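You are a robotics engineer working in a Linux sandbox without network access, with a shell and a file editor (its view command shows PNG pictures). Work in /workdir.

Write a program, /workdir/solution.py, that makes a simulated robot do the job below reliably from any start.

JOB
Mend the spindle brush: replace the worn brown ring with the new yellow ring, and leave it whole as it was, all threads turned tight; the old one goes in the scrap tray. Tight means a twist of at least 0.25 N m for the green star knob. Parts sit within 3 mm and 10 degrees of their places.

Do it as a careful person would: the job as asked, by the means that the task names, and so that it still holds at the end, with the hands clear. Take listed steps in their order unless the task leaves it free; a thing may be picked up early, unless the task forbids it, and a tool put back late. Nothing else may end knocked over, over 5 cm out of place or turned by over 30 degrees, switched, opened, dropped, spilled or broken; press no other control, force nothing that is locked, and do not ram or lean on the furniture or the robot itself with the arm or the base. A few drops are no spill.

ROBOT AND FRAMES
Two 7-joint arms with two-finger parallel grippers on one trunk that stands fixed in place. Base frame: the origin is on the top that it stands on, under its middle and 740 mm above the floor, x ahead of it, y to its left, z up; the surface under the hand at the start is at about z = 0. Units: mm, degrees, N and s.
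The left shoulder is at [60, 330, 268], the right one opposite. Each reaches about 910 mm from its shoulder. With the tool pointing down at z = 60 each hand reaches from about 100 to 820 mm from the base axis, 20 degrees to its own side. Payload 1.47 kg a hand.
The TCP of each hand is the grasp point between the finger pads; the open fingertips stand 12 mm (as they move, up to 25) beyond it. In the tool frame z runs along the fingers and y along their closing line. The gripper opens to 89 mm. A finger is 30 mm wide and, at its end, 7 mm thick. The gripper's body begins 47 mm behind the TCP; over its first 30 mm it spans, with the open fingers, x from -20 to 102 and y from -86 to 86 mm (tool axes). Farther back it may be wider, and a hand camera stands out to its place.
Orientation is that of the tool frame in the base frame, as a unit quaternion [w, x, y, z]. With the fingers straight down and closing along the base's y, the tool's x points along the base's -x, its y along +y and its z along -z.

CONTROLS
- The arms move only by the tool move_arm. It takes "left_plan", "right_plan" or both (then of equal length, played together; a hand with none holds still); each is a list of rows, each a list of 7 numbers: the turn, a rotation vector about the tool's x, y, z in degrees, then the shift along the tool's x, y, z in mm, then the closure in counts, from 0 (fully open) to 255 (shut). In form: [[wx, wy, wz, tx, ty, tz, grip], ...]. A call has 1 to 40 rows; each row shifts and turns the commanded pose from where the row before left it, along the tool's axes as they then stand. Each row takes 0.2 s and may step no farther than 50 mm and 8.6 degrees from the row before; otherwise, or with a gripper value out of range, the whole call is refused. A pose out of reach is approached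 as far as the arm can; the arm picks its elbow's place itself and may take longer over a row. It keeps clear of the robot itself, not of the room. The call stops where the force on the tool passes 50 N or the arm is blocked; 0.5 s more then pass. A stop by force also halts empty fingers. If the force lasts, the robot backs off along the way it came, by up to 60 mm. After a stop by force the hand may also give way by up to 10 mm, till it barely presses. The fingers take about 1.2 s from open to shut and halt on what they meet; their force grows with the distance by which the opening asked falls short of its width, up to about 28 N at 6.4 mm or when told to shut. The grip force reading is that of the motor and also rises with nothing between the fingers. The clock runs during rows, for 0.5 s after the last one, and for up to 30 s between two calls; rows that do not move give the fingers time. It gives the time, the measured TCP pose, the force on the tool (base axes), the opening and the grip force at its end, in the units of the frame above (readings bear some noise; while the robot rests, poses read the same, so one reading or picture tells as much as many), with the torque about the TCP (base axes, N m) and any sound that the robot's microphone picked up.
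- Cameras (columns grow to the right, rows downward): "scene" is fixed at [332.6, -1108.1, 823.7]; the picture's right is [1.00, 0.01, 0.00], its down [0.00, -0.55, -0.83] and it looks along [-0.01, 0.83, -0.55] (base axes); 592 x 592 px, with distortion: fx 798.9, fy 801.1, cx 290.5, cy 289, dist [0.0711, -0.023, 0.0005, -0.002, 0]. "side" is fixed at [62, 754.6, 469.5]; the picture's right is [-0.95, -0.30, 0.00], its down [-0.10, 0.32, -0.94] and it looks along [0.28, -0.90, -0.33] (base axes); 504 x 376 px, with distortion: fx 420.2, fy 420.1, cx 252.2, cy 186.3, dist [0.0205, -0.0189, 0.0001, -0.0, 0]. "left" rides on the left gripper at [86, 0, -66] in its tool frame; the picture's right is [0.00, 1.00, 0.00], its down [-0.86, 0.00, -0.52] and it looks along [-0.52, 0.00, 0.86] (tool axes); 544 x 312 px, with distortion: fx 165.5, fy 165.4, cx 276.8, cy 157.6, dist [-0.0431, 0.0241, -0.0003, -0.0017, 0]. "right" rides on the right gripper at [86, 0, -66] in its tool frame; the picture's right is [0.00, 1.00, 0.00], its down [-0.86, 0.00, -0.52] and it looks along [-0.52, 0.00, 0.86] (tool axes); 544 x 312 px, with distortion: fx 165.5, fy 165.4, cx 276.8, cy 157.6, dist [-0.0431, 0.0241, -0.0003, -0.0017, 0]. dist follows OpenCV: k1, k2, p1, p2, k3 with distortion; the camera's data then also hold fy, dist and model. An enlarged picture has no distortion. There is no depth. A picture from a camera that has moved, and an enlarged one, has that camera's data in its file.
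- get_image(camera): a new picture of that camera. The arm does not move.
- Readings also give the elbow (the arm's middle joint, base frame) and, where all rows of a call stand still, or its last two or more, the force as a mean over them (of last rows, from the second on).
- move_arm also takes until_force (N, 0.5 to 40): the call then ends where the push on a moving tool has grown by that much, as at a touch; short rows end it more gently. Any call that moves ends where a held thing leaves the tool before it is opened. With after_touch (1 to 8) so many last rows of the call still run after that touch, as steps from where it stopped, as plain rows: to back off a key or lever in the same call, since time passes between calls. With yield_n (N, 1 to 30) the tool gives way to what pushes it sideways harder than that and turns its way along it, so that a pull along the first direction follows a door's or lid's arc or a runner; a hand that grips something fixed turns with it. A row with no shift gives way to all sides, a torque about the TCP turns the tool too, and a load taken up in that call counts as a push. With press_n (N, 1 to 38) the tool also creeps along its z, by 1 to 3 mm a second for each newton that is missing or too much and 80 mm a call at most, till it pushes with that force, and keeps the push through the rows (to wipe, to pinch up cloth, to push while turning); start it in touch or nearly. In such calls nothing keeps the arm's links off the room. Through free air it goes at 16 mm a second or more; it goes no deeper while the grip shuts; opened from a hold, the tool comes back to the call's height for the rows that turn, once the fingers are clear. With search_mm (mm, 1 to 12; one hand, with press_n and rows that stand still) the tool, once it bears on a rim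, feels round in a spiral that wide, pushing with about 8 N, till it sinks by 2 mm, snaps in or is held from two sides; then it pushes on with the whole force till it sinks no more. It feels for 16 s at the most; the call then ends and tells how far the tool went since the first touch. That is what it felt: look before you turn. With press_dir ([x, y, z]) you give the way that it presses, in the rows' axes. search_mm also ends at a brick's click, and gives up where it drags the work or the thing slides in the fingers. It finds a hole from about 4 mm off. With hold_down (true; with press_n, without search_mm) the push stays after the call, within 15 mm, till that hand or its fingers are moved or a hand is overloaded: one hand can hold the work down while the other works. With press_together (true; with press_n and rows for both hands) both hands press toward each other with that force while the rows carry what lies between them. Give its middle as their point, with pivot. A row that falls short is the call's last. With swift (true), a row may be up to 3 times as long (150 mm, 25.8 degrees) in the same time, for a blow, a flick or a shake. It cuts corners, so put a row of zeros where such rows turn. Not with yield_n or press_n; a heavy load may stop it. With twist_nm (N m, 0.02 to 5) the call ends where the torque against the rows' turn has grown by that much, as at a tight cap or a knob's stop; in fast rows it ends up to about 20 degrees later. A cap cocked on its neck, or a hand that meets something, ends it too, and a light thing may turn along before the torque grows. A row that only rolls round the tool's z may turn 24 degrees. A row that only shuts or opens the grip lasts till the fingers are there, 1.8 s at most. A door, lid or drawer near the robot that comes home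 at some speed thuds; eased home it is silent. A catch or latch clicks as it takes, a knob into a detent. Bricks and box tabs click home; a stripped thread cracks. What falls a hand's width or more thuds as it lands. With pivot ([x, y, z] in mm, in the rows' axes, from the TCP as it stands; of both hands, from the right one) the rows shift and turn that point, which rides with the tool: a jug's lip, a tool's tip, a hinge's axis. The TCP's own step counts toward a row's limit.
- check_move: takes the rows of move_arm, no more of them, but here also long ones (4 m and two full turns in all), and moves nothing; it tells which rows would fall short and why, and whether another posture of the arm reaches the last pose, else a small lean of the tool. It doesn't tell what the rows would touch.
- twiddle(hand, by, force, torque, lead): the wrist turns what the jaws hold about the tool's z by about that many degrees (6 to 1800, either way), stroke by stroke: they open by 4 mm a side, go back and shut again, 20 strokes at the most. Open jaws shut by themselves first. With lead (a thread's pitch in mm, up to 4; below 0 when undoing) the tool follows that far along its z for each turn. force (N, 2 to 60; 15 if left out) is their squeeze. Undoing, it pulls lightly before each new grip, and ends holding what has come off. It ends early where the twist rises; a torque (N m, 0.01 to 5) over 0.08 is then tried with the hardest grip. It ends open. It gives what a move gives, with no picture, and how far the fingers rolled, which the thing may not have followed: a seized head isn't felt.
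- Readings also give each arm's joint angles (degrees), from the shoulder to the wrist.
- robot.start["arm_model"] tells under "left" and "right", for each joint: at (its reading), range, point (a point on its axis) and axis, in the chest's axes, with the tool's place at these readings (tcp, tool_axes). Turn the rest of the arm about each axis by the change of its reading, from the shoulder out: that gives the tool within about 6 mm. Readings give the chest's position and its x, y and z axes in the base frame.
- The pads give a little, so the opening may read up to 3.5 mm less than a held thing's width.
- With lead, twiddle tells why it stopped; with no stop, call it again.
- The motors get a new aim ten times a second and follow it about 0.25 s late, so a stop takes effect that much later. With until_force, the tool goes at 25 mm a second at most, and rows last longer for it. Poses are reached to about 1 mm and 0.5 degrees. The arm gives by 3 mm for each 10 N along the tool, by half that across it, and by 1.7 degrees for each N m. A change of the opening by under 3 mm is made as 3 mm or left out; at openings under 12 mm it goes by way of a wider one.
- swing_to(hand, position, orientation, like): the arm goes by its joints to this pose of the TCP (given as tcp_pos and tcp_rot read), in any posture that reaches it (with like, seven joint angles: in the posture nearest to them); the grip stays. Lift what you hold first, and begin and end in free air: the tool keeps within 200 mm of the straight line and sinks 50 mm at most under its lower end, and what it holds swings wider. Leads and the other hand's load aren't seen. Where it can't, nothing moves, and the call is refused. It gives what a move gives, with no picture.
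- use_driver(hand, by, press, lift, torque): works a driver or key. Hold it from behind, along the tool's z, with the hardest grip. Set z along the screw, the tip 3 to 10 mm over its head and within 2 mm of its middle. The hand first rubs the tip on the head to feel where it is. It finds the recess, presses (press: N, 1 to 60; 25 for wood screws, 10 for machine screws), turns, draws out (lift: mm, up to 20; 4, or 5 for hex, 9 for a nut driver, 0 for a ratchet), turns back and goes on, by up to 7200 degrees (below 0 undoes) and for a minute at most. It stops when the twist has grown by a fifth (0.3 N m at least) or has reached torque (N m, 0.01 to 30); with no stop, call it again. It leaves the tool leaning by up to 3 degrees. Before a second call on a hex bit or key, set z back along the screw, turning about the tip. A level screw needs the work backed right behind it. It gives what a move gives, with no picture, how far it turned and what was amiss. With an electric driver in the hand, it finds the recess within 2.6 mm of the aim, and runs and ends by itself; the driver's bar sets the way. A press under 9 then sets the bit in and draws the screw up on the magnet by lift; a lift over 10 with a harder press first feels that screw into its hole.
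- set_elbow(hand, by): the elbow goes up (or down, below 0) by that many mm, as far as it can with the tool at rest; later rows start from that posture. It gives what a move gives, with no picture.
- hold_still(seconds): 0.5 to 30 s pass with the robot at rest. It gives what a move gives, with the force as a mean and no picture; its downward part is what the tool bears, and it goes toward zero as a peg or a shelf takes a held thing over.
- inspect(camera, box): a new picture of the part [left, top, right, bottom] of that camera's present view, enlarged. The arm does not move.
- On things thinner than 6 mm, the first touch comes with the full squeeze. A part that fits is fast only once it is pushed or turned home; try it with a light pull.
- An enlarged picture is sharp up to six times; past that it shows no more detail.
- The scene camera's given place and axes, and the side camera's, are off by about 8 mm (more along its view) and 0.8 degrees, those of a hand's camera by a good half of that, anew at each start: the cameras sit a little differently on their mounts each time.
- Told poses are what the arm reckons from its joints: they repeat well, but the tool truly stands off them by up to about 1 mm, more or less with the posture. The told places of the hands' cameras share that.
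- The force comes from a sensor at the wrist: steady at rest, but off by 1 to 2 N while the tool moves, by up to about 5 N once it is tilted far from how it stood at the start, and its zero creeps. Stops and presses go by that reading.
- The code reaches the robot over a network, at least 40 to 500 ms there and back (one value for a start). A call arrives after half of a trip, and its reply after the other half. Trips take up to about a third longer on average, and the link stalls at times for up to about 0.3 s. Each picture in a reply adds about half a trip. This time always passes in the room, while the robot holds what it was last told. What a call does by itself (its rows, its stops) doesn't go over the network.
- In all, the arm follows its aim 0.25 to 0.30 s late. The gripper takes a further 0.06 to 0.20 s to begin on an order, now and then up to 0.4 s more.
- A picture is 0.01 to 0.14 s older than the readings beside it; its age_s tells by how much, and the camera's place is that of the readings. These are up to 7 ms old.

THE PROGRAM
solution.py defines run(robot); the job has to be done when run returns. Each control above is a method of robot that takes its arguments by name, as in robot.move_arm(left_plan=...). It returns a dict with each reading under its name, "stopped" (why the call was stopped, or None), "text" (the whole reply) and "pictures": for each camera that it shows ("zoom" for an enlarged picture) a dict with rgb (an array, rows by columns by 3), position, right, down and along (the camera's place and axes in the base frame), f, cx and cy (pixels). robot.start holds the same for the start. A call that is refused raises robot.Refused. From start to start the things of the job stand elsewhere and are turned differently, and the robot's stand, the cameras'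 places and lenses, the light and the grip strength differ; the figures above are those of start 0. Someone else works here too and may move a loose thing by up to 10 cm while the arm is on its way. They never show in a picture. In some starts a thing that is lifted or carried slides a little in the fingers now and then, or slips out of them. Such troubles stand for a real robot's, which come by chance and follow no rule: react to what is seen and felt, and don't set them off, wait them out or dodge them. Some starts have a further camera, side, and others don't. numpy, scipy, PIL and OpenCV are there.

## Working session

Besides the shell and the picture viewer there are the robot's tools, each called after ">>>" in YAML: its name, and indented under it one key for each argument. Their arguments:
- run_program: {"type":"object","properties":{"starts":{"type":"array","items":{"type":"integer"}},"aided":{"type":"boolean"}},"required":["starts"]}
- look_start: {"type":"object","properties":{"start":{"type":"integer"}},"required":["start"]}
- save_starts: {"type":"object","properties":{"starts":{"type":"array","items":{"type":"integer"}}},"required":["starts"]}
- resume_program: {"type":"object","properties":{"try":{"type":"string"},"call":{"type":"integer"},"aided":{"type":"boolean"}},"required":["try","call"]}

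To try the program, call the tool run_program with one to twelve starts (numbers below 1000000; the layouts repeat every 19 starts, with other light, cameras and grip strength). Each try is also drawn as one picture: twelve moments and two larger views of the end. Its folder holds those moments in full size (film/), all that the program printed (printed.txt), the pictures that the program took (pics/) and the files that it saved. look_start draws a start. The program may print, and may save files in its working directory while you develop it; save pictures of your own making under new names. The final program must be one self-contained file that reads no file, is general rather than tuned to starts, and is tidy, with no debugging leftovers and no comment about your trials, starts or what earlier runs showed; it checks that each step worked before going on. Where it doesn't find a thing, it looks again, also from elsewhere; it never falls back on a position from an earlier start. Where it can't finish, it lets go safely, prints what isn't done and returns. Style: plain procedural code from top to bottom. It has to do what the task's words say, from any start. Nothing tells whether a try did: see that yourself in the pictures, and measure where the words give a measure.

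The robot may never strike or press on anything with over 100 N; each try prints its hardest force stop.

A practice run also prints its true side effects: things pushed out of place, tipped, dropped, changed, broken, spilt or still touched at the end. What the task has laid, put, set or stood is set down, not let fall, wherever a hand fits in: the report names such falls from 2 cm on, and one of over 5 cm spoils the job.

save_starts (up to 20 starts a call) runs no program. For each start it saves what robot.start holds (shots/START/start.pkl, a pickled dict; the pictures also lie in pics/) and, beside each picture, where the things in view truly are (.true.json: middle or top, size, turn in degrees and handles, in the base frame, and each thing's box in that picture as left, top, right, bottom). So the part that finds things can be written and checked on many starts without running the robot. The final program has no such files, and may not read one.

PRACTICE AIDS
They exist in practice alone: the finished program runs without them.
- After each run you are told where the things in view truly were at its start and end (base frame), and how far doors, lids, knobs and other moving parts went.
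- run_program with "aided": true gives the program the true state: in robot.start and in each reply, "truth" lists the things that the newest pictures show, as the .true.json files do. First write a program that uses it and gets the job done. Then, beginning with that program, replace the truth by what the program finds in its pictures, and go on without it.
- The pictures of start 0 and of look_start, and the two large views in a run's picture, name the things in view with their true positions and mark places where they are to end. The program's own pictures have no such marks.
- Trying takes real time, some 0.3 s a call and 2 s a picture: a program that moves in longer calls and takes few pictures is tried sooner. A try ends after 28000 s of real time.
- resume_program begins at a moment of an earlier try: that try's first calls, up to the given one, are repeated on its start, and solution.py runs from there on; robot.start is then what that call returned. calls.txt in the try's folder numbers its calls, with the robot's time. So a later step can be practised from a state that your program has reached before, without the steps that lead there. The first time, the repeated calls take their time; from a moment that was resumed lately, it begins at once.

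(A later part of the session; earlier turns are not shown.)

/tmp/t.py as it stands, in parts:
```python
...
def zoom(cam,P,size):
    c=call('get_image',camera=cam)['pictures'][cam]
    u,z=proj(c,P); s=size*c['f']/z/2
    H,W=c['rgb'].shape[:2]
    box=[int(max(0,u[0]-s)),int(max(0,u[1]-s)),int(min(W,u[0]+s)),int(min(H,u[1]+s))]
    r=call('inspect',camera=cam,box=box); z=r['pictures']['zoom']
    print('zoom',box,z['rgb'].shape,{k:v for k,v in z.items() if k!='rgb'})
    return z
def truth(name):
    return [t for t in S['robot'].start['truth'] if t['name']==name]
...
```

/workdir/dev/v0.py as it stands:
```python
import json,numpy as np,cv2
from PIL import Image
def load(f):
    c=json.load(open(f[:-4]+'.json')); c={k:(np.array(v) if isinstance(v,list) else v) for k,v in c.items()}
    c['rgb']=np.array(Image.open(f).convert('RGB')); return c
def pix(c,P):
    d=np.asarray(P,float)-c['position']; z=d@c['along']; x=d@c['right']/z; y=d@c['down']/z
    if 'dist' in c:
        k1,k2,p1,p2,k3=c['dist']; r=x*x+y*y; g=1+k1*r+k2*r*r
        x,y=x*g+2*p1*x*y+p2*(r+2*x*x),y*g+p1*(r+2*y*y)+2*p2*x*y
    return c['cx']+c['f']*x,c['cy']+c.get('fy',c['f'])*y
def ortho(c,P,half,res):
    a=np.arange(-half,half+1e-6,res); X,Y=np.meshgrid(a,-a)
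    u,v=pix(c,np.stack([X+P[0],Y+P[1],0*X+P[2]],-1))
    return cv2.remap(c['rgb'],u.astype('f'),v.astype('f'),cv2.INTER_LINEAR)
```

View /tmp/a.png

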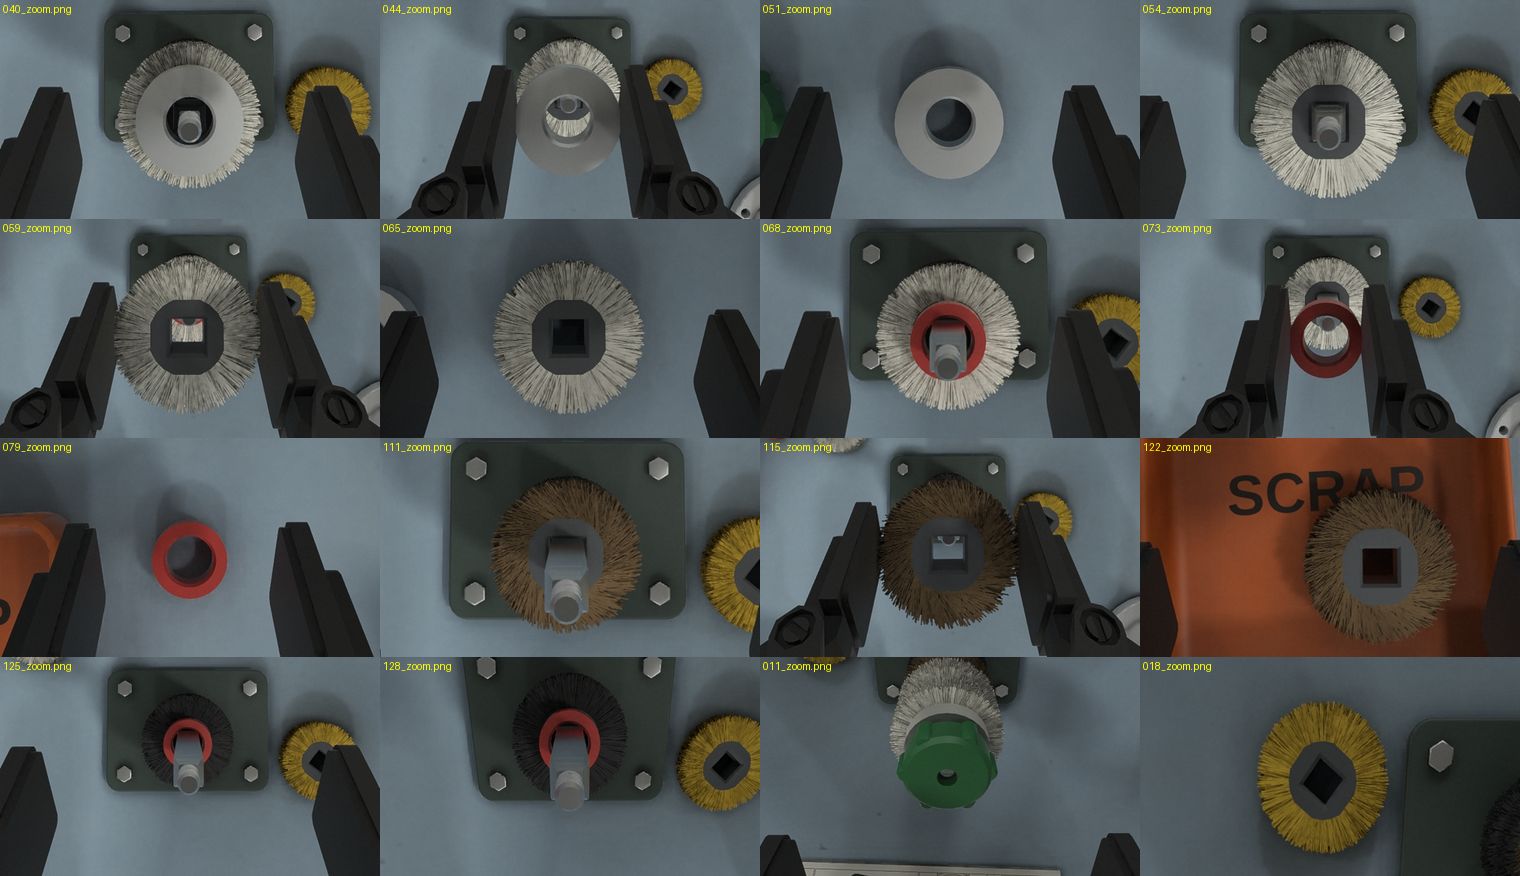

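```bash
cd /workdir; cat > /tmp/s.py <<'E'
exec(open('dev/v0.py').read())
import pickle,glob
o=[]
for s in (0,4,7,9,12,13):
    f=glob.glob(f'runs/00[56]_start{s}/survey.pkl')[0]; d=pickle.load(open(f,'rb'))
    o.append(np.hstack([d['left']['rgb'],d['right']['rgb']]))
    print(s,{k:v for k,v in d['left'].items() if k!='rgb'})
Image.fromarray(np.vstack([np.hstack(o[i:i+2]) for i in (0,2,4)])).resize((1740,750)).save('/tmp/a.png')
E
python3 /tmp/s.py | head -2
```

```text
0 {'position': array([260.9, 202. , 551.3]), 'right': array([-1.759e-01,  9.845e-01,  5.000e-04]), 'down': array([9.845e-01, 1.759e-01, 3.000e-04]), 'along': array([ 2.e-04,  6.e-04, -1.e+00]), 'f': 165.5, 'cx': 276.8, 'cy': 157.6, 'fy': 165.4, 'dist': array([-0.0431,  0.0241, -0.0003, -0.0017,  0.    ]), 'model': 'radial', 'age_s': 0.019}
4 {'position': array([260.2, 203.5, 551.3]), 'right': array([-0.1767,  0.9843, -0.0012]), 'down': array([0.9843, 0.1767, 0.0045]), 'along': array([ 4.7e-03, -3.0e-04, -1.0e+00]), 'f': 165.5, 'cx': 276.8, 'cy': 157.6, 'fy': 165.4, 'dist': array([-0.0431,  0.0241, -0.0003, -0.0017,  0.    ]), 'model': 'radial', 'age_s': 0.02}
```

View /tmp/a.png

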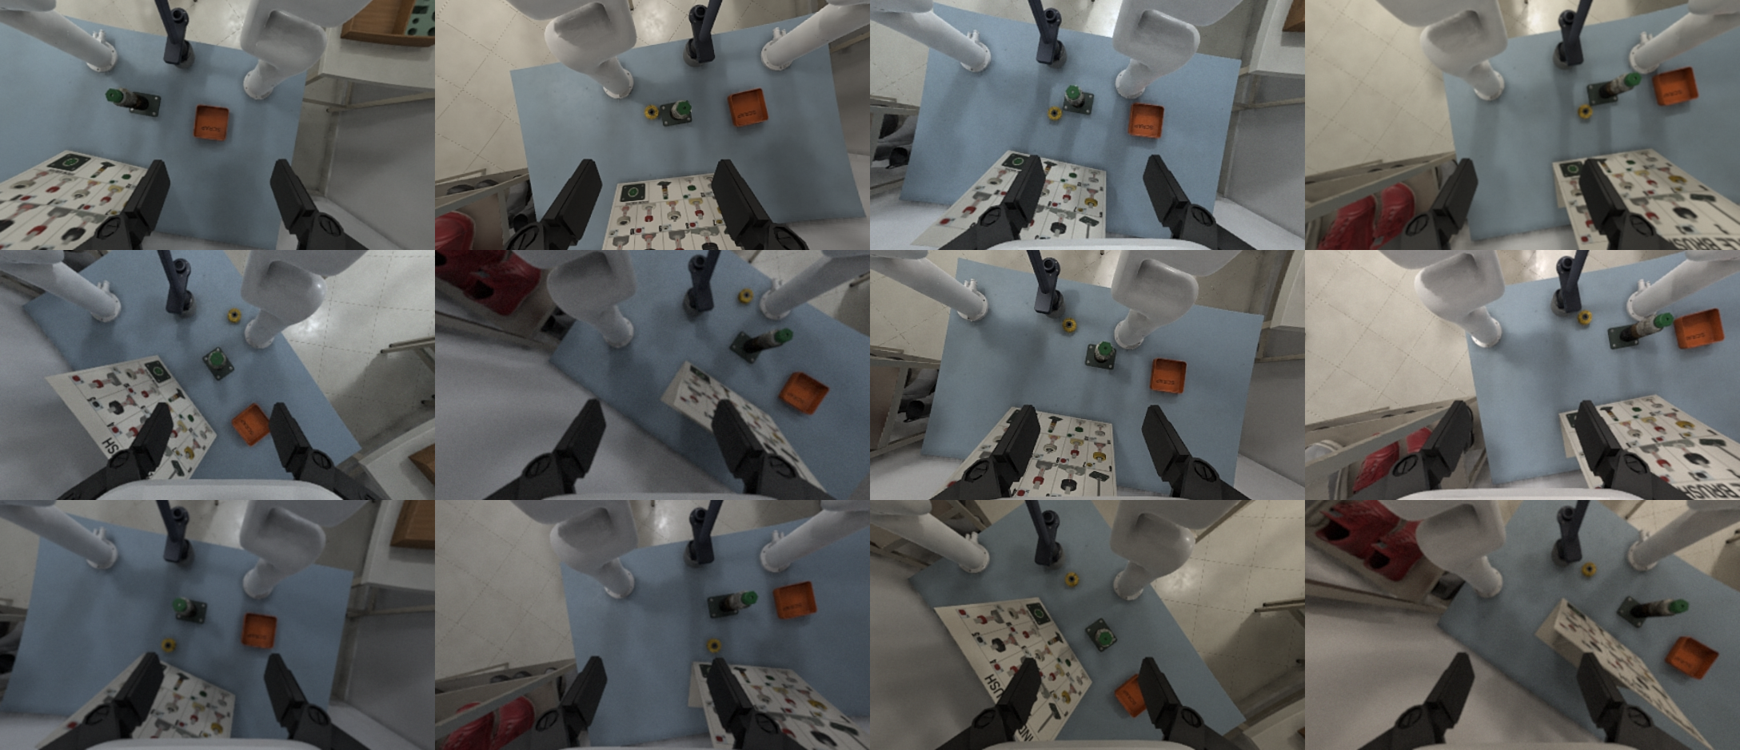

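```bash
cd /workdir; ls runs/002_start0/pics runs/004_start0/pics runs/008_start0/pics | grep png | tr '\n' ' '; python3 - <<'E'
from PIL import Image
import numpy as np,glob
fs=glob.glob('runs/002_start0/pics/011*.png')+glob.glob('runs/002_start0/pics/015*.png')+glob.glob('runs/004_start0/pics/033*.png')+glob.glob('runs/004_start0/pics/037*.png')+sorted(glob.glob('runs/008_start0/pics/*zoom.png'))[-2:]
o=[]
for f in fs:
    a=np.array(Image.open(f).convert('RGB').resize((544,314))).astype(float); o.append(np.clip(a*1.7,0,255).astype('uint8'))
Image.fromarray(np.vstack([np.hstack(o[:3]),np.hstack(o[3:6])])).save('/tmp/a.png')
E
```

```text
000_left.png 000_right.png 000_scene.png 000_side.png 002_left.png 003_zoom.png 004_left.png 005_zoom.png 006_left.png 007_zoom.png 010_left.png 011_zoom.png 013_left.png 015_zoom.png 017_left.png 018_zoom.png 029_scene.png 032_left.png 033_zoom.png 036_left.png 037_zoom.png 042_left.png 043_zoom.png 045_left.png 046_zoom.png 047_left.png 048_zoom.png 052_right.png 053_zoom.png 055_right.png 056_zoom.png 058_right.png 059_zoom.png 061_right.png 062_zoom.png 064_right.png 065_zoom.png 140_zoom.png 144_zoom.png 148_zoom.png 153_zoom.png 157_zoom.png 161_zoom.png 165_zoom.png 170_zoom.png 224_zoom.png 228_zoom.png 
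```

View /tmp/a.png

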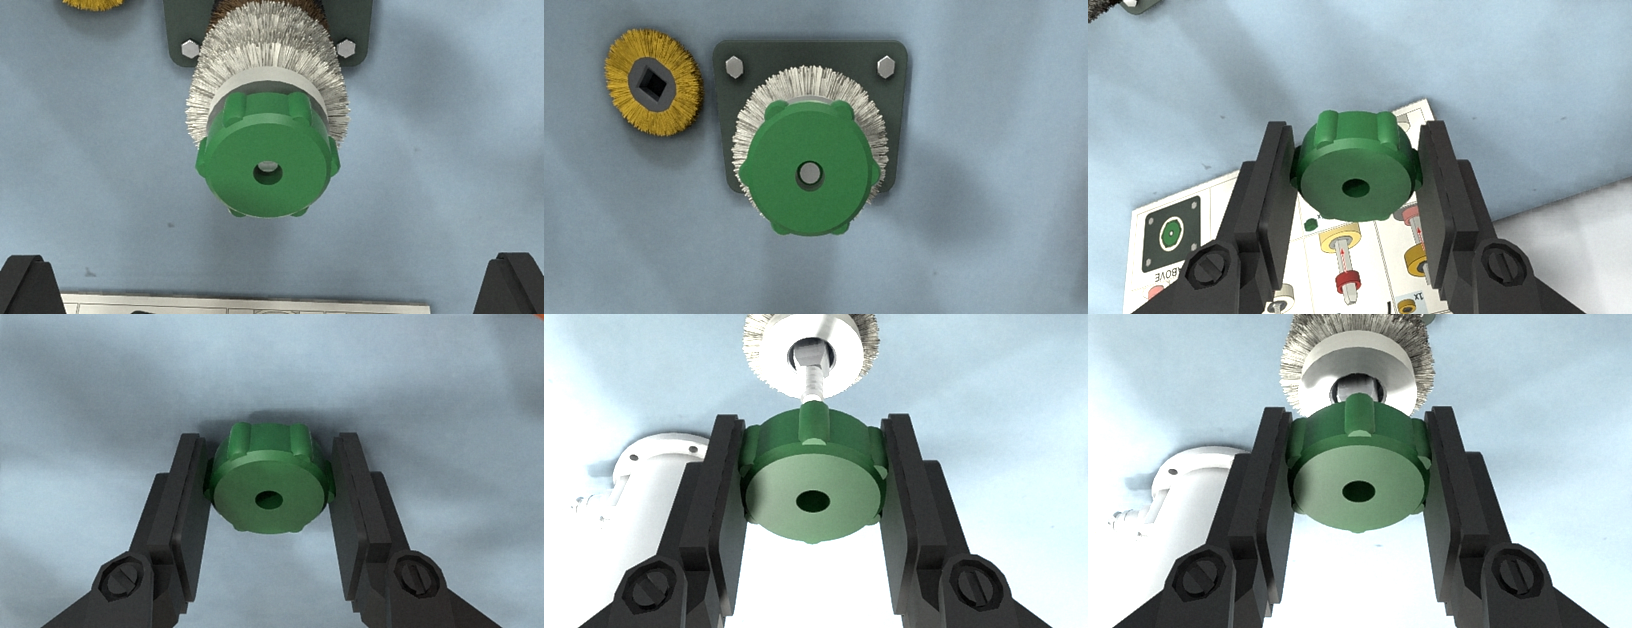

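```bash
cd /workdir; cat dev/e4.py | head -40; cat > dev/truth.py <<'E'
import json,glob
def truth_of(s):
    th={}
    for f in glob.glob(f'/workdir/shots/{s}/pics/*.true.json')+glob.glob(f'/workdir/runs/00[56]_start{s}/pics/*.true.json'):
        for t in json.load(open(f))['things']:
            if 'centre' in t: th[t['name']]=t
    return th
E
cat > /tmp/s.py <<'E'
exec(open('dev/v0.py').read()); exec(open('dev/truth.py').read())
import pickle,glob
np.set_printoptions(precision=2,suppress=True,linewidth=200)
def feat(rgb,tab):
    n=np.log((rgb+4.)/(tab+4.)); return np.stack([n[...,0]-n[...,1],n[...,2]-n[...,1],n.mean(-1)],-1)
for s in range(19):
    T=truth_of(s)
    d=pickle.load(open(glob.glob(f'runs/00[56]_start{s}/survey.pkl')[0],'rb'))
    for h in ('left','right'):
        c=d[h]; o=ortho(c,(200,0,0),200,4).reshape(-1,3).astype(float); tab=np.median(o,0)
        F=feat(o,tab); k=np.hypot(F[:,0],F[:,1])<.12
        out=[tab,F[k].std(0)]
        for n,key,z in (('green star knob',lambda f:-f[:,0]-f[:,1],170),('yellow ring',lambda f:-f[:,1],16),('scrap tray',lambda f:f[:,0],10),('leaflet',lambda f:f[:,2],0)):
            if n not in T: out.append('--'); continue
            p=np.array(T[n]['centre']); 
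            if n!='leaflet': p[2]=z
            f=feat(ortho(c,p,40,2).reshape(-1,3).astype(float),tab); i=np.argsort(-key(f))[:{'green star knob':200,'yellow ring':300,'scrap tray':1500,'leaflet':600}[n]]
            out.append(np.median(f[i],0))
        print(s,h[0],*out)
E
python3 /tmp/s.py
```

```text
def run(robot):
    init(robot)
    order=['left','right'] if robot.start['left_tcp_pos'][1]+robot.start['right_tcp_pos'][1]<0 else ['right','left']
    pics={}
    for h in order:
        s=1 if h=='left' else -1
        swing(h,[300,s*210,450],ori(-s*170,31))
    for h in order:
        pics[h]=call('get_image',camera=h)['pictures'][h]
    pickle.dump(pics,open('survey.pkl','wb'))
0 l [83. 93. 99.] [0.02 0.02 0.27] [-0.43 -0.48 -0.81] [-0.44 -0.48 -0.83] [ 0.74 -0.57 -0.53] [ 0.11 -0.12  0.54]
0 r [82. 88. 93.] [0.02 0.02 0.23] [-0.48 -0.54 -0.79] [ 0.27 -0.88 -0.19] [ 0.76 -0.66 -0.59] [ 0.11 -0.13  0.56]
1 l [ 99. 106. 111.] [0.02 0.02 0.29] [-0.49 -0.51 -0.78] [ 0.27 -0.88 -0.45] -- [ 0.1  -0.12  0.41]
1 r [ 98. 108. 113.] [0.02 0.02 0.25] [-0.44 -0.48 -0.73] [ 0.26 -0.84 -0.34] -- [ 0.1  -0.12  0.46]
2 l [72. 73. 74.] [0.03 0.02 0.28] [-0.53 -0.56 -0.85] [ 0.26 -0.95 -0.42] -- [ 0.08 -0.09 -0.91]
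2 r [69. 75. 80.] [0.02 0.02 0.26] [-0.49 -0.51 -0.75] [ 0.27 -0.85 -0.3 ] -- [ 0.1  -0.12  0.42]
3 l [111. 121. 125.] [0.02 0.02 0.23] [-0.4  -0.47 -0.64] [ 0.29 -0.86 -0.49] -- [ 0.12 -0.11  0.17]
3 r [108. 112. 113.] [0.01 0.02 0.21] [-0.5  -0.54 -0.73] [ 0.29 -0.83 -0.4 ] -- [ 0.12 -0.09 -1.08]
4 l [ 99. 114. 125.] [0.02 0.02 0.23] [-0.37 -0.45 -0.63] [ 0.29 -0.82 -0.33] [ 0.77 -0.59 -0.5 ] --
4 r [ 97. 107. 108.] [0.01 0.02 0.26] [-0.47 -0.51 -0.76] [ 0.29 -0.79 -0.4 ] [ 0.8  -0.67 -0.63] --
5 l [105. 105. 104.] [0.01 0.02 0.18] [-0.41 -0.5  -0.72] [ 0.28 -0.83 -0.17] [ 0.79 -0.65 -0.56] [ 0.12 -0.12  0.36]
5 r [ 99. 103. 104.] [0.01 0.02 0.23] [-0.51 -0.54 -0.78] [ 0.29 -0.91 -0.26] [ 0.8  -0.7  -0.64] [ 0.12 -0.12  0.37]
6 l [ 92.  99. 103.] [0.02 0.02 0.2 ] [-0.43 -0.48 -0.68] [ 0.28 -0.82 -0.19] [ 0.77 -0.64 -0.53] [ 0.12 -0.12  0.37]
6 r [73. 84. 90.] [0.02 0.02 0.24] [-0.54 -0.54 -0.77] [ 0.3  -0.84 -0.29] [ 0.8  -0.68 -0.55] [ 0.13 -0.12  0.38]
7 l [ 86.  98. 108.] [0.02 0.02 0.24] [-0.39 -0.45 -0.76] [ 0.28 -0.78 -0.23] [ 0.79 -0.65 -0.58] [ 0.11 -0.11  0.03]
7 r [75. 85. 93.] [0.02 0.02 0.24] [-0.43 -0.47 -0.84] [ 0.29 -0.85 -0.26] [ 0.79 -0.65 -0.53] [ 0.12 -0.11 -0.91]
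8 l [88. 91. 92.] [0.02 0.02 0.27] [-0.53 -0.55 -0.84] [-0.5  -0.61 -0.85] [ 0.75 -0.61 -0.51] [ 0.09 -0.11  0.48]
8 r [88. 96. 99.] [0.02 0.02 0.24] [-0.47 -0.5  -0.75] [ 0.25 -0.78 -0.18] [ 0.76 -0.65 -0.54] [ 0.1  -0.11  0.52]
9 l [ 92. 101. 107.] [0.02 0.02 0.19] [-0.43 -0.5  -0.73] [ 0.28 -0.87 -0.41] [ 0.78 -0.63 -0.62] [ 0.12 -0.12  0.34]
9 r [110. 120. 128.] [0.01 0.02 0.2 ] [-0.5  -0.53 -0.82] [ 0.29 -0.85 -0.48] [ 0.79 -0.65 -0.66] [ 0.12 -0.12  0.34]
10 l [ 87.  97. 107.] [0.02 0.02 0.24] [-0.37 -0.45 -0.65] [ 0.29 -0.83 -0.4 ] [ 0.78 -0.61 -0.73] [ 0.12 -0.09  0.43]
10 r [ 85.  95. 105.] [0.02 0.02 0.28] [-0.5  -0.52 -0.77] [ 0.28 -0.83 -0.33] [ 0.8  -0.65 -0.74] [ 0.12 -0.13  0.33]
11 l [71. 78. 83.] [0.02 0.02 0.24] [-0.32 -0.42 -0.41] [ 0.31 -0.93 -0.42] -- [ 0.12 -0.11 -0.47]
11 r [75. 84. 92.] [0.02 0.02 0.26] [-0.54 -0.53 -0.64] [ 0.28 -0.81 -0.24] -- [ 0.11 -0.09 -0.77]
12 l [66. 76. 86.] [0.02 0.02 0.23] [-0.35 -0.44 -0.52] [ 0.29 -0.81 -0.41] [ 0.8  -0.64 -0.6 ] [ 0.13 -0.13  0.31]
12 r [68. 76. 84.] [0.02 0.02 0.27] [-0.55 -0.55 -0.73] [ 0.29 -0.84 -0.37] [ 0.82 -0.71 -0.66] [ 0.12 -0.12  0.29]
13 l [73. 78. 77.] [0.02 0.02 0.25] [-0.48 -0.51 -0.75] [ 0.27 -0.8  -0.25] -- [ 0.11 -0.1   0.44]
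13 r [82. 86. 84.] [0.02 0.02 0.2 ] [-0.42 -0.47 -0.8 ] [ 0.27 -0.74 -0.35] -- [ 0.11 -0.1   0.45]
14 l [ 97. 103. 106.] [0.02 0.02 0.21] [-0.41 -0.49 -0.66] [ 0.28 -0.8  -0.16] -- [ 0.12 -0.12  0.36]
14 r [102. 112. 117.] [0.01 0.02 0.21] [-0.5  -0.54 -0.75] [ 0.3  -0.87 -0.23] -- [ 0.13 -0.12  0.36]
15 l [110. 112. 113.] [0.02 0.02 0.2 ] [-0.38 -0.47 -0.53] [ 0.27 -0.8  -0.24] [ 0.78 -0.64 -0.59] [ 0.11 -0.12  0.34]
15 r [108. 109. 109.] [0.01 0.01 0.2 ] [-0.53 -0.56 -0.69] [ 0.3  -0.88 -0.34] [ 0.81 -0.69 -0.6 ] [ 0.12 -0.11  0.38]
16 l [ 90. 100. 111.] [0.02 0.02 0.2 ] [-0.35 -0.45 -0.57] [ 0.3  -0.85 -0.31] [ 0.78 -0.62 -0.64] [ 0.13 -0.13  0.3 ]
16 r [ 86.  98. 108.] [0.01 0.02 0.26] [-0.5  -0.53 -0.72] [ 0.29 -0.79 -0.15] [ 0.81 -0.66 -0.67] [ 0.13 -0.13  0.29]
17 l [116. 124. 123.] [0.02 0.02 0.23] [-0.32 -0.4  -0.52] [ 0.28 -0.83 -0.26] [ 0.77 -0.62 -0.5 ] [ 0.12 -0.12  0.26]
17 r [ 91. 102. 103.] [0.02 0.02 0.27] [-0.49 -0.53 -0.7 ] [ 0.28 -0.79 -0.12] [ 0.8  -0.69 -0.54] [ 0.13 -0.12  0.37]
18 l [80. 88. 97.] [0.01 0.02 0.22] [-0.37 -0.45 -0.5 ] [ 0.28 -0.83 -0.44] [ 0.78 -0.65 -0.46] [ 0.13 -0.13  0.32]
18 r [ 82.  93. 101.] [0.01 0.02 0.26] [-0.53 -0.54 -0.65] [ 0.29 -0.8  -0.41] [ 0.8  -0.68 -0.49] [ 0.13 -0.13  0.35]
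```

```bash
cd /workdir; cat > /tmp/s.py <<'E'
exec(open('dev/v0.py').read())
import pickle,glob
np.set_printoptions(precision=2,suppress=True,linewidth=200)
tab=np.array([83,93,99.])
def feat(rgb):
    n=np.log((rgb+4.)/(tab+4.)); return np.stack([n[...,0]-n[...,1],n[...,2]-n[...,1],n.mean(-1)],-1)
P='runs/007_start0/pics/'
def ann(f,p,r0,r1,name):
    c=load(glob.glob(f+'*.png')[0]); o=cv2.GaussianBlur(ortho(c,p,60,.5),(0,0),1.5); a=np.arange(-60,60.01,.5); R=np.hypot(*np.meshgrid(a,a))
    F=feat(o[(R>r0)&(R<r1)&(o.sum(-1)>0)].astype(float)); print(name,np.median(F,0),np.percentile(F,10,0),np.percentile(F,90,0))
ann(P+'051',(379,49,10),12,17,'flange table'); ann(P+'051',(379,49,10),26,34,' table')
ann(P+'040',(223,-120,153),13,17,'flange shaft'); ann(P+'044',(223,-120,195),13,17,'flange hand')
ann(P+'065',(381,-30,16),17,24,'white table'); ann(P+'065',(381,-30,16),9.5,11.5,'hub'); ann(P+'065',(381,-30,16),32,40,' table')
ann(P+'054',(223,-120,143),17,24,'white shaft'); ann(P+'059',(223,-120,201),17,24,'white hand');ann(P+'059',(223,-120,201),9.5,11.5,'hub hand')
ann(P+'079',(300,60,10),11,13,'red table'); ann(P+'079',(300,60,10),20,30,' table'); ann(P+'073',(223,-120,195),11,13,'red hand')
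ann(P+'111',(223,-120,91),17,24,'brown shaft'); ann(P+'115',(223,-120,201),17,24,'brown hand'); ann(P+'122',(250,160,20),18,23,'brown tray'); ann(P+'122',(250,165,4),38,45,'tray')
ann(P+'125',(223,-120,66),18,24,'black'); ann(P+'125',(223,-120,10),36,42,'plate')
ann('runs/002_start0/pics/015',(223,-120,174),7,14,'knob');ann('runs/002_start0/pics/011',(223,-120,174),7,14,'knob');ann('runs/002_start0/pics/018',(201,-216,16),17,24,'yellow');ann('runs/002_start0/pics/018',(201,-216,16),9.5,11.5,'hub')
ann('runs/008_start0/pics/224',(223,-120,208),7,14,'knob spec')
for f in sorted(glob.glob('runs/00[2478]_start0/pics/*zoom.png')+glob.glob('runs/00[24]_start0/pics/*left.png')):
    F=feat(load(f)['rgb'].reshape(-1,3).astype(float)); k=np.hypot(F[:,0],F[:,1])<.12
    if k.mean()>.1: print(f[5:8],f[-12:-4],np.median(F[k],0),end=' | ')
E
python3 /tmp/s.py
```

```text
flange table [ 0.1  -0.08  0.26] [ 0.09 -0.09  0.12] [ 0.1  -0.07  0.39]
 table [-0.01 -0.    0.18] [-0.02 -0.01 -0.09] [-0.    0.01  0.27]
flange shaft [ 0.1  -0.09  0.28] [ 0.09 -0.11  0.09] [ 0.11 -0.08  0.52]
flange hand [ 0.1  -0.09  0.05] [ 0.09 -0.1  -0.24] [ 0.11 -0.08  0.17]
white table [ 0.12 -0.14  0.06] [ 0.11 -0.15 -0.15] [ 0.12 -0.13  0.32]
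hub [ 0.09 -0.06 -0.69] [ 0.05 -0.13 -1.03] [ 0.12 -0.03 -0.26]
 table [-0.01  0.   -0.01] [-0.02 -0.01 -0.27] [-0.    0.01  0.12]
white shaft [ 0.12 -0.14  0.43] [ 0.11 -0.15  0.01] [ 0.12 -0.13  0.6 ]
white hand [ 0.12 -0.14  0.09] [ 0.11 -0.15 -0.14] [ 0.12 -0.13  0.29]
hub hand [ 0.08 -0.06 -0.66] [ 0.06 -0.12 -0.86] [ 0.11 -0.04 -0.05]
red table [ 0.66 -0.06 -0.42] [ 0.05 -0.15 -0.75] [ 1.09 -0.   -0.07]
 table [0.   0.   0.22] [-0.02 -0.   -0.07] [0.02 0.01 0.31]
red hand [ 0.44 -0.12 -0.62] [ 0.12 -0.15 -1.02] [ 0.97 -0.06  0.2 ]
brown shaft [ 0.3  -0.38 -0.44] [ 0.1  -0.4  -0.79] [ 0.32 -0.1  -0.11]
brown hand [ 0.3  -0.38 -0.79] [ 0.29 -0.4  -1.1 ] [ 0.32 -0.36 -0.58]
brown tray [ 0.33 -0.4  -0.55] [ 0.08 -0.58 -1.15] [ 0.75 -0.06 -0.25]
tray [ 0.72 -0.51 -0.45] [ 0.31 -0.59 -0.84] [ 0.77 -0.37 -0.22]
black [ 0.11 -0.06 -1.  ] [ 0.08 -0.1  -1.34] [ 0.14 -0.06 -0.02]
plate [-0.   -0.13 -0.64] [-0.02 -0.15 -0.89] [ 0.11 -0.06 -0.43]
knob [-0.54 -0.55 -0.68] [-0.57 -0.56 -0.71] [-0.52 -0.53 -0.65]
knob [-0.51 -0.53 -0.62] [-0.53 -0.54 -0.67] [-0.46 -0.49 -0.59]
yellow [ 0.31 -1.11 -0.41] [ 0.25 -1.15 -0.54] [ 0.32 -0.67 -0.28]
hub [ 0.09 -0.06 -0.59] [ 0.03 -0.98 -1.69] [ 0.29 -0.04 -0.35]
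knob spec [-0.14 -0.29 -0.23] [-0.43 -0.46 -0.87] [-0.04 -0.21  0.04]
002 000_left [-0.01 -0.    0.07] | 002 002_left [ 0.   -0.01  0.02] | 002 003_zoom [-0.01 -0.    0.16] | 002 004_left [ 0.   -0.01  0.01] | 002 005_zoom [ 0.06 -0.05  0.05] | 002 006_left [ 0.   -0.01  0.06] | 002 007_zoom [ 0.07 -0.05  0.01] | 002 010_left [-0.01  0.   -0.06] | 002 011_zoom [-0.01  0.   -0.03] | 002 013_left [-0.01  0.    0.08] | 002 015_zoom [-0.01  0.   -0.06] | 002 017_left [-0.01 -0.    0.02] | 002 018_zoom [-0.01 -0.01 -0.11] | 004 032_left [-0.01 -0.   -0.07] | 004 033_zoom [-0.01  0.    0.19] | 004 036_left [-0.   -0.   -0.04] | 004 037_zoom [-0.01  0.   -0.01] | 004 042_left [-0.   -0.01  0.06] | 004 043_zoom [-0.01 -0.01  0.25] | 004 045_left [-0.   -0.01  0.  ] | 004 046_zoom [ 0.06 -0.05  0.2 ] | 004 047_left [-0.   -0.01 -0.06] | 004 048_zoom [-0.01 -0.01  0.15] | 007 040_zoom [-0.01 -0.    0.14] | 007 044_zoom [-0.01 -0.    0.18] | 007 051_zoom [-0.01 -0.    0.11] | 007 054_zoom [-0.01 -0.    0.11] | 007 059_zoom [-0.01 -0.    0.19] | 007 065_zoom [-0.01 -0.   -0.05] | 007 068_zoom [-0.01 -0.01  0.07] | 007 073_zoom [-0.01  0.    0.19] | 007 079_zoom [ 0.   -0.    0.14] | 007 083_zoom [-0.01 -0.   -0.01] | 007 087_zoom [-0.01 -0.    0.18] | 007 094_zoom [-0.01 -0.    0.04] | 007 097_zoom [-0.01 -0.01 -0.04] | 007 101_zoom [-0.01  0.    0.15] | 007 108_zoom [ 0.01 -0.    0.04] | 007 111_zoom [-0.01 -0.    0.15] | 007 115_zoom [-0.01 -0.    0.19] | 007 125_zoom [-0.01 -0.    0.17] | 007 128_zoom [-0.02  0.    0.09] | 008 140_zoom [-0.01 -0.    0.31] | 008 144_zoom [-0.01 -0.01  0.31] | 008 148_zoom [-0.01 -0.    0.29] | 008 153_zoom [-0.01 -0.    0.28] | 008 157_zoom [-0.01 -0.01  0.31] | 008 161_zoom [-0.01 -0.    0.2 ] | 008 165_zoom [-0.01 -0.01  0.32] | 008 170_zoom [-0.01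 -0.    0.35] | 008 224_zoom [ 0.   -0.01  0.34] | 008 228_zoom [ 0.   -0.01  0.3 ] | 
```

```bash
cd /workdir; cat > /tmp/s.py <<'E'
exec(open('dev/v0.py').read())
import glob
P='runs/007_start0/pics/'
o=[]
for f,p in ((P+'065',(381,-30,16)),(P+'059',(223,-120,201)),(P+'054',(223,-120,143)),(P+'111',(223,-120,91)),('runs/002_start0/pics/018',(201,-216,16)),('runs/008_start0/pics/140',(223,-120,131)),(P+'079',(300,60,10)),(P+'073',(223,-120,195))):
    c=load(glob.glob(f+'*.png')[0]); a=ortho(c,p,20,.1).astype(float); a=np.clip(255*(a/255)**.6*1.1,0,255).astype('uint8')
    for k in range(0,401,50): a[k,:6]=a[:6,k]=(255,0,0)
    o.append(a)
Image.fromarray(np.vstack([np.hstack(o[:4]),np.hstack(o[4:])])).save('/tmp/a.png')
E
python3 /tmp/s.py
```

```text
(no output)
```

View /tmp/a.png

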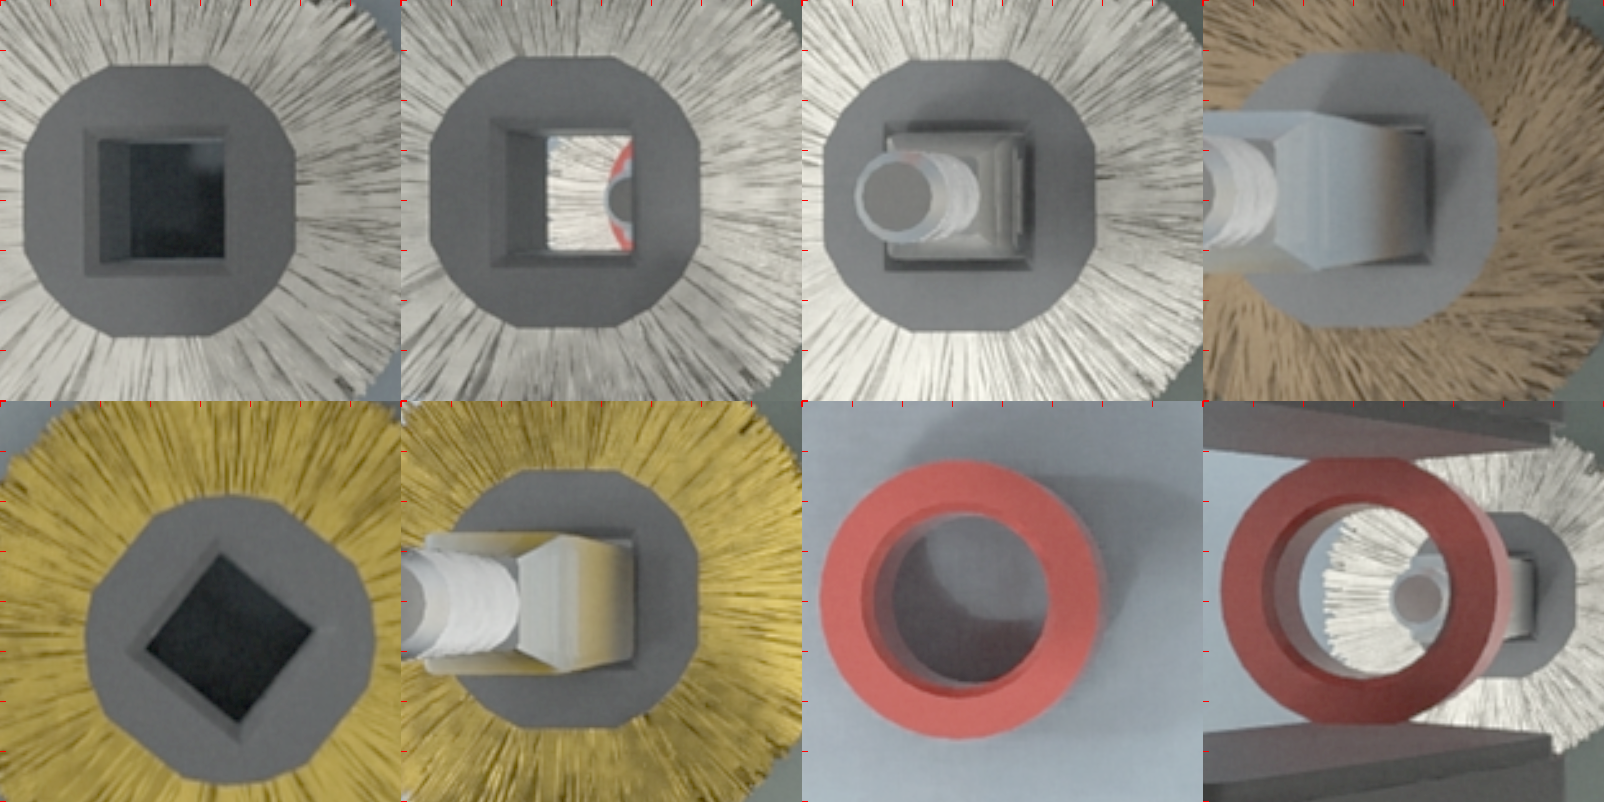

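```bash
cd /workdir; cat > /tmp/s.py <<'E'
exec(open('dev/v0.py').read())
import glob
o=[]
for f,p in (('runs/002_start0/pics/015',(223,-120,10)),('runs/007_start0/pics/125',(223,-120,10)),('runs/002_start0/pics/018',(223,-120,10))):
    c=load(glob.glob(f+'*.png')[0]); a=ortho(c,p,80,.4).astype(float); a=np.clip(255*(a/255)**.6*1.1,0,255).astype('uint8')
    for k in range(0,401,25): a[k,:6]=a[:6,k]=(255,0,0)
    o.append(a)
c=load('start0/pics/000_scene.png') ; import pickle
d=pickle.load(open('shots/0/start.pkl','rb'))['pictures']['scene']['rgb']
o.append(cv2.resize(np.clip(d[270:430,160:320]*1.8,0,255).astype('uint8'),(401,401),interpolation=cv2.INTER_CUBIC))
Image.fromarray(np.hstack(o)).save('/tmp/a.png')
E
python3 /tmp/s.py; grep -h -i "twiddle\|roll" runs/003_start0/printed.txt | head -12 | cut -c1-400; tail -5 runs/008_start0/printed.txt | cut -c1-300
```

```text
fingers rolled: -360.0
fingers rolled: -360.0
fingers rolled: -360.0
fingers rolled: -360.0
fingers rolled: -360.0
fingers rolled: -360.0
fingers rolled: -260.0
knob t 554.8 [380.1, 128.9, 26.5] F [0.2, -0.2, 0.2] M [0.02, 0.04, 0.0] w 38.2 27.8 [ 31.   7.   1. 148.  -0.  25.  62.] 
   T silver flange [223.0, -120.0, 138.0] -90.0 0
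   T green star knob [223.0, -120.0, 199.0] 139.0 1
go [ 223 -120  175] t 563.8 [222.9, -120.9, 187.7] F [0.7, -3.4, -0.5] M [-0.09, 0.1, -0.01] w 38.2 28.4 [ 61.   4.   9. 119.  -1.  57. 151.] stopped in row 8 (left hand): the force on the too
   T green star knob [223.0, -120.0, 171.0] 139.0 0
```

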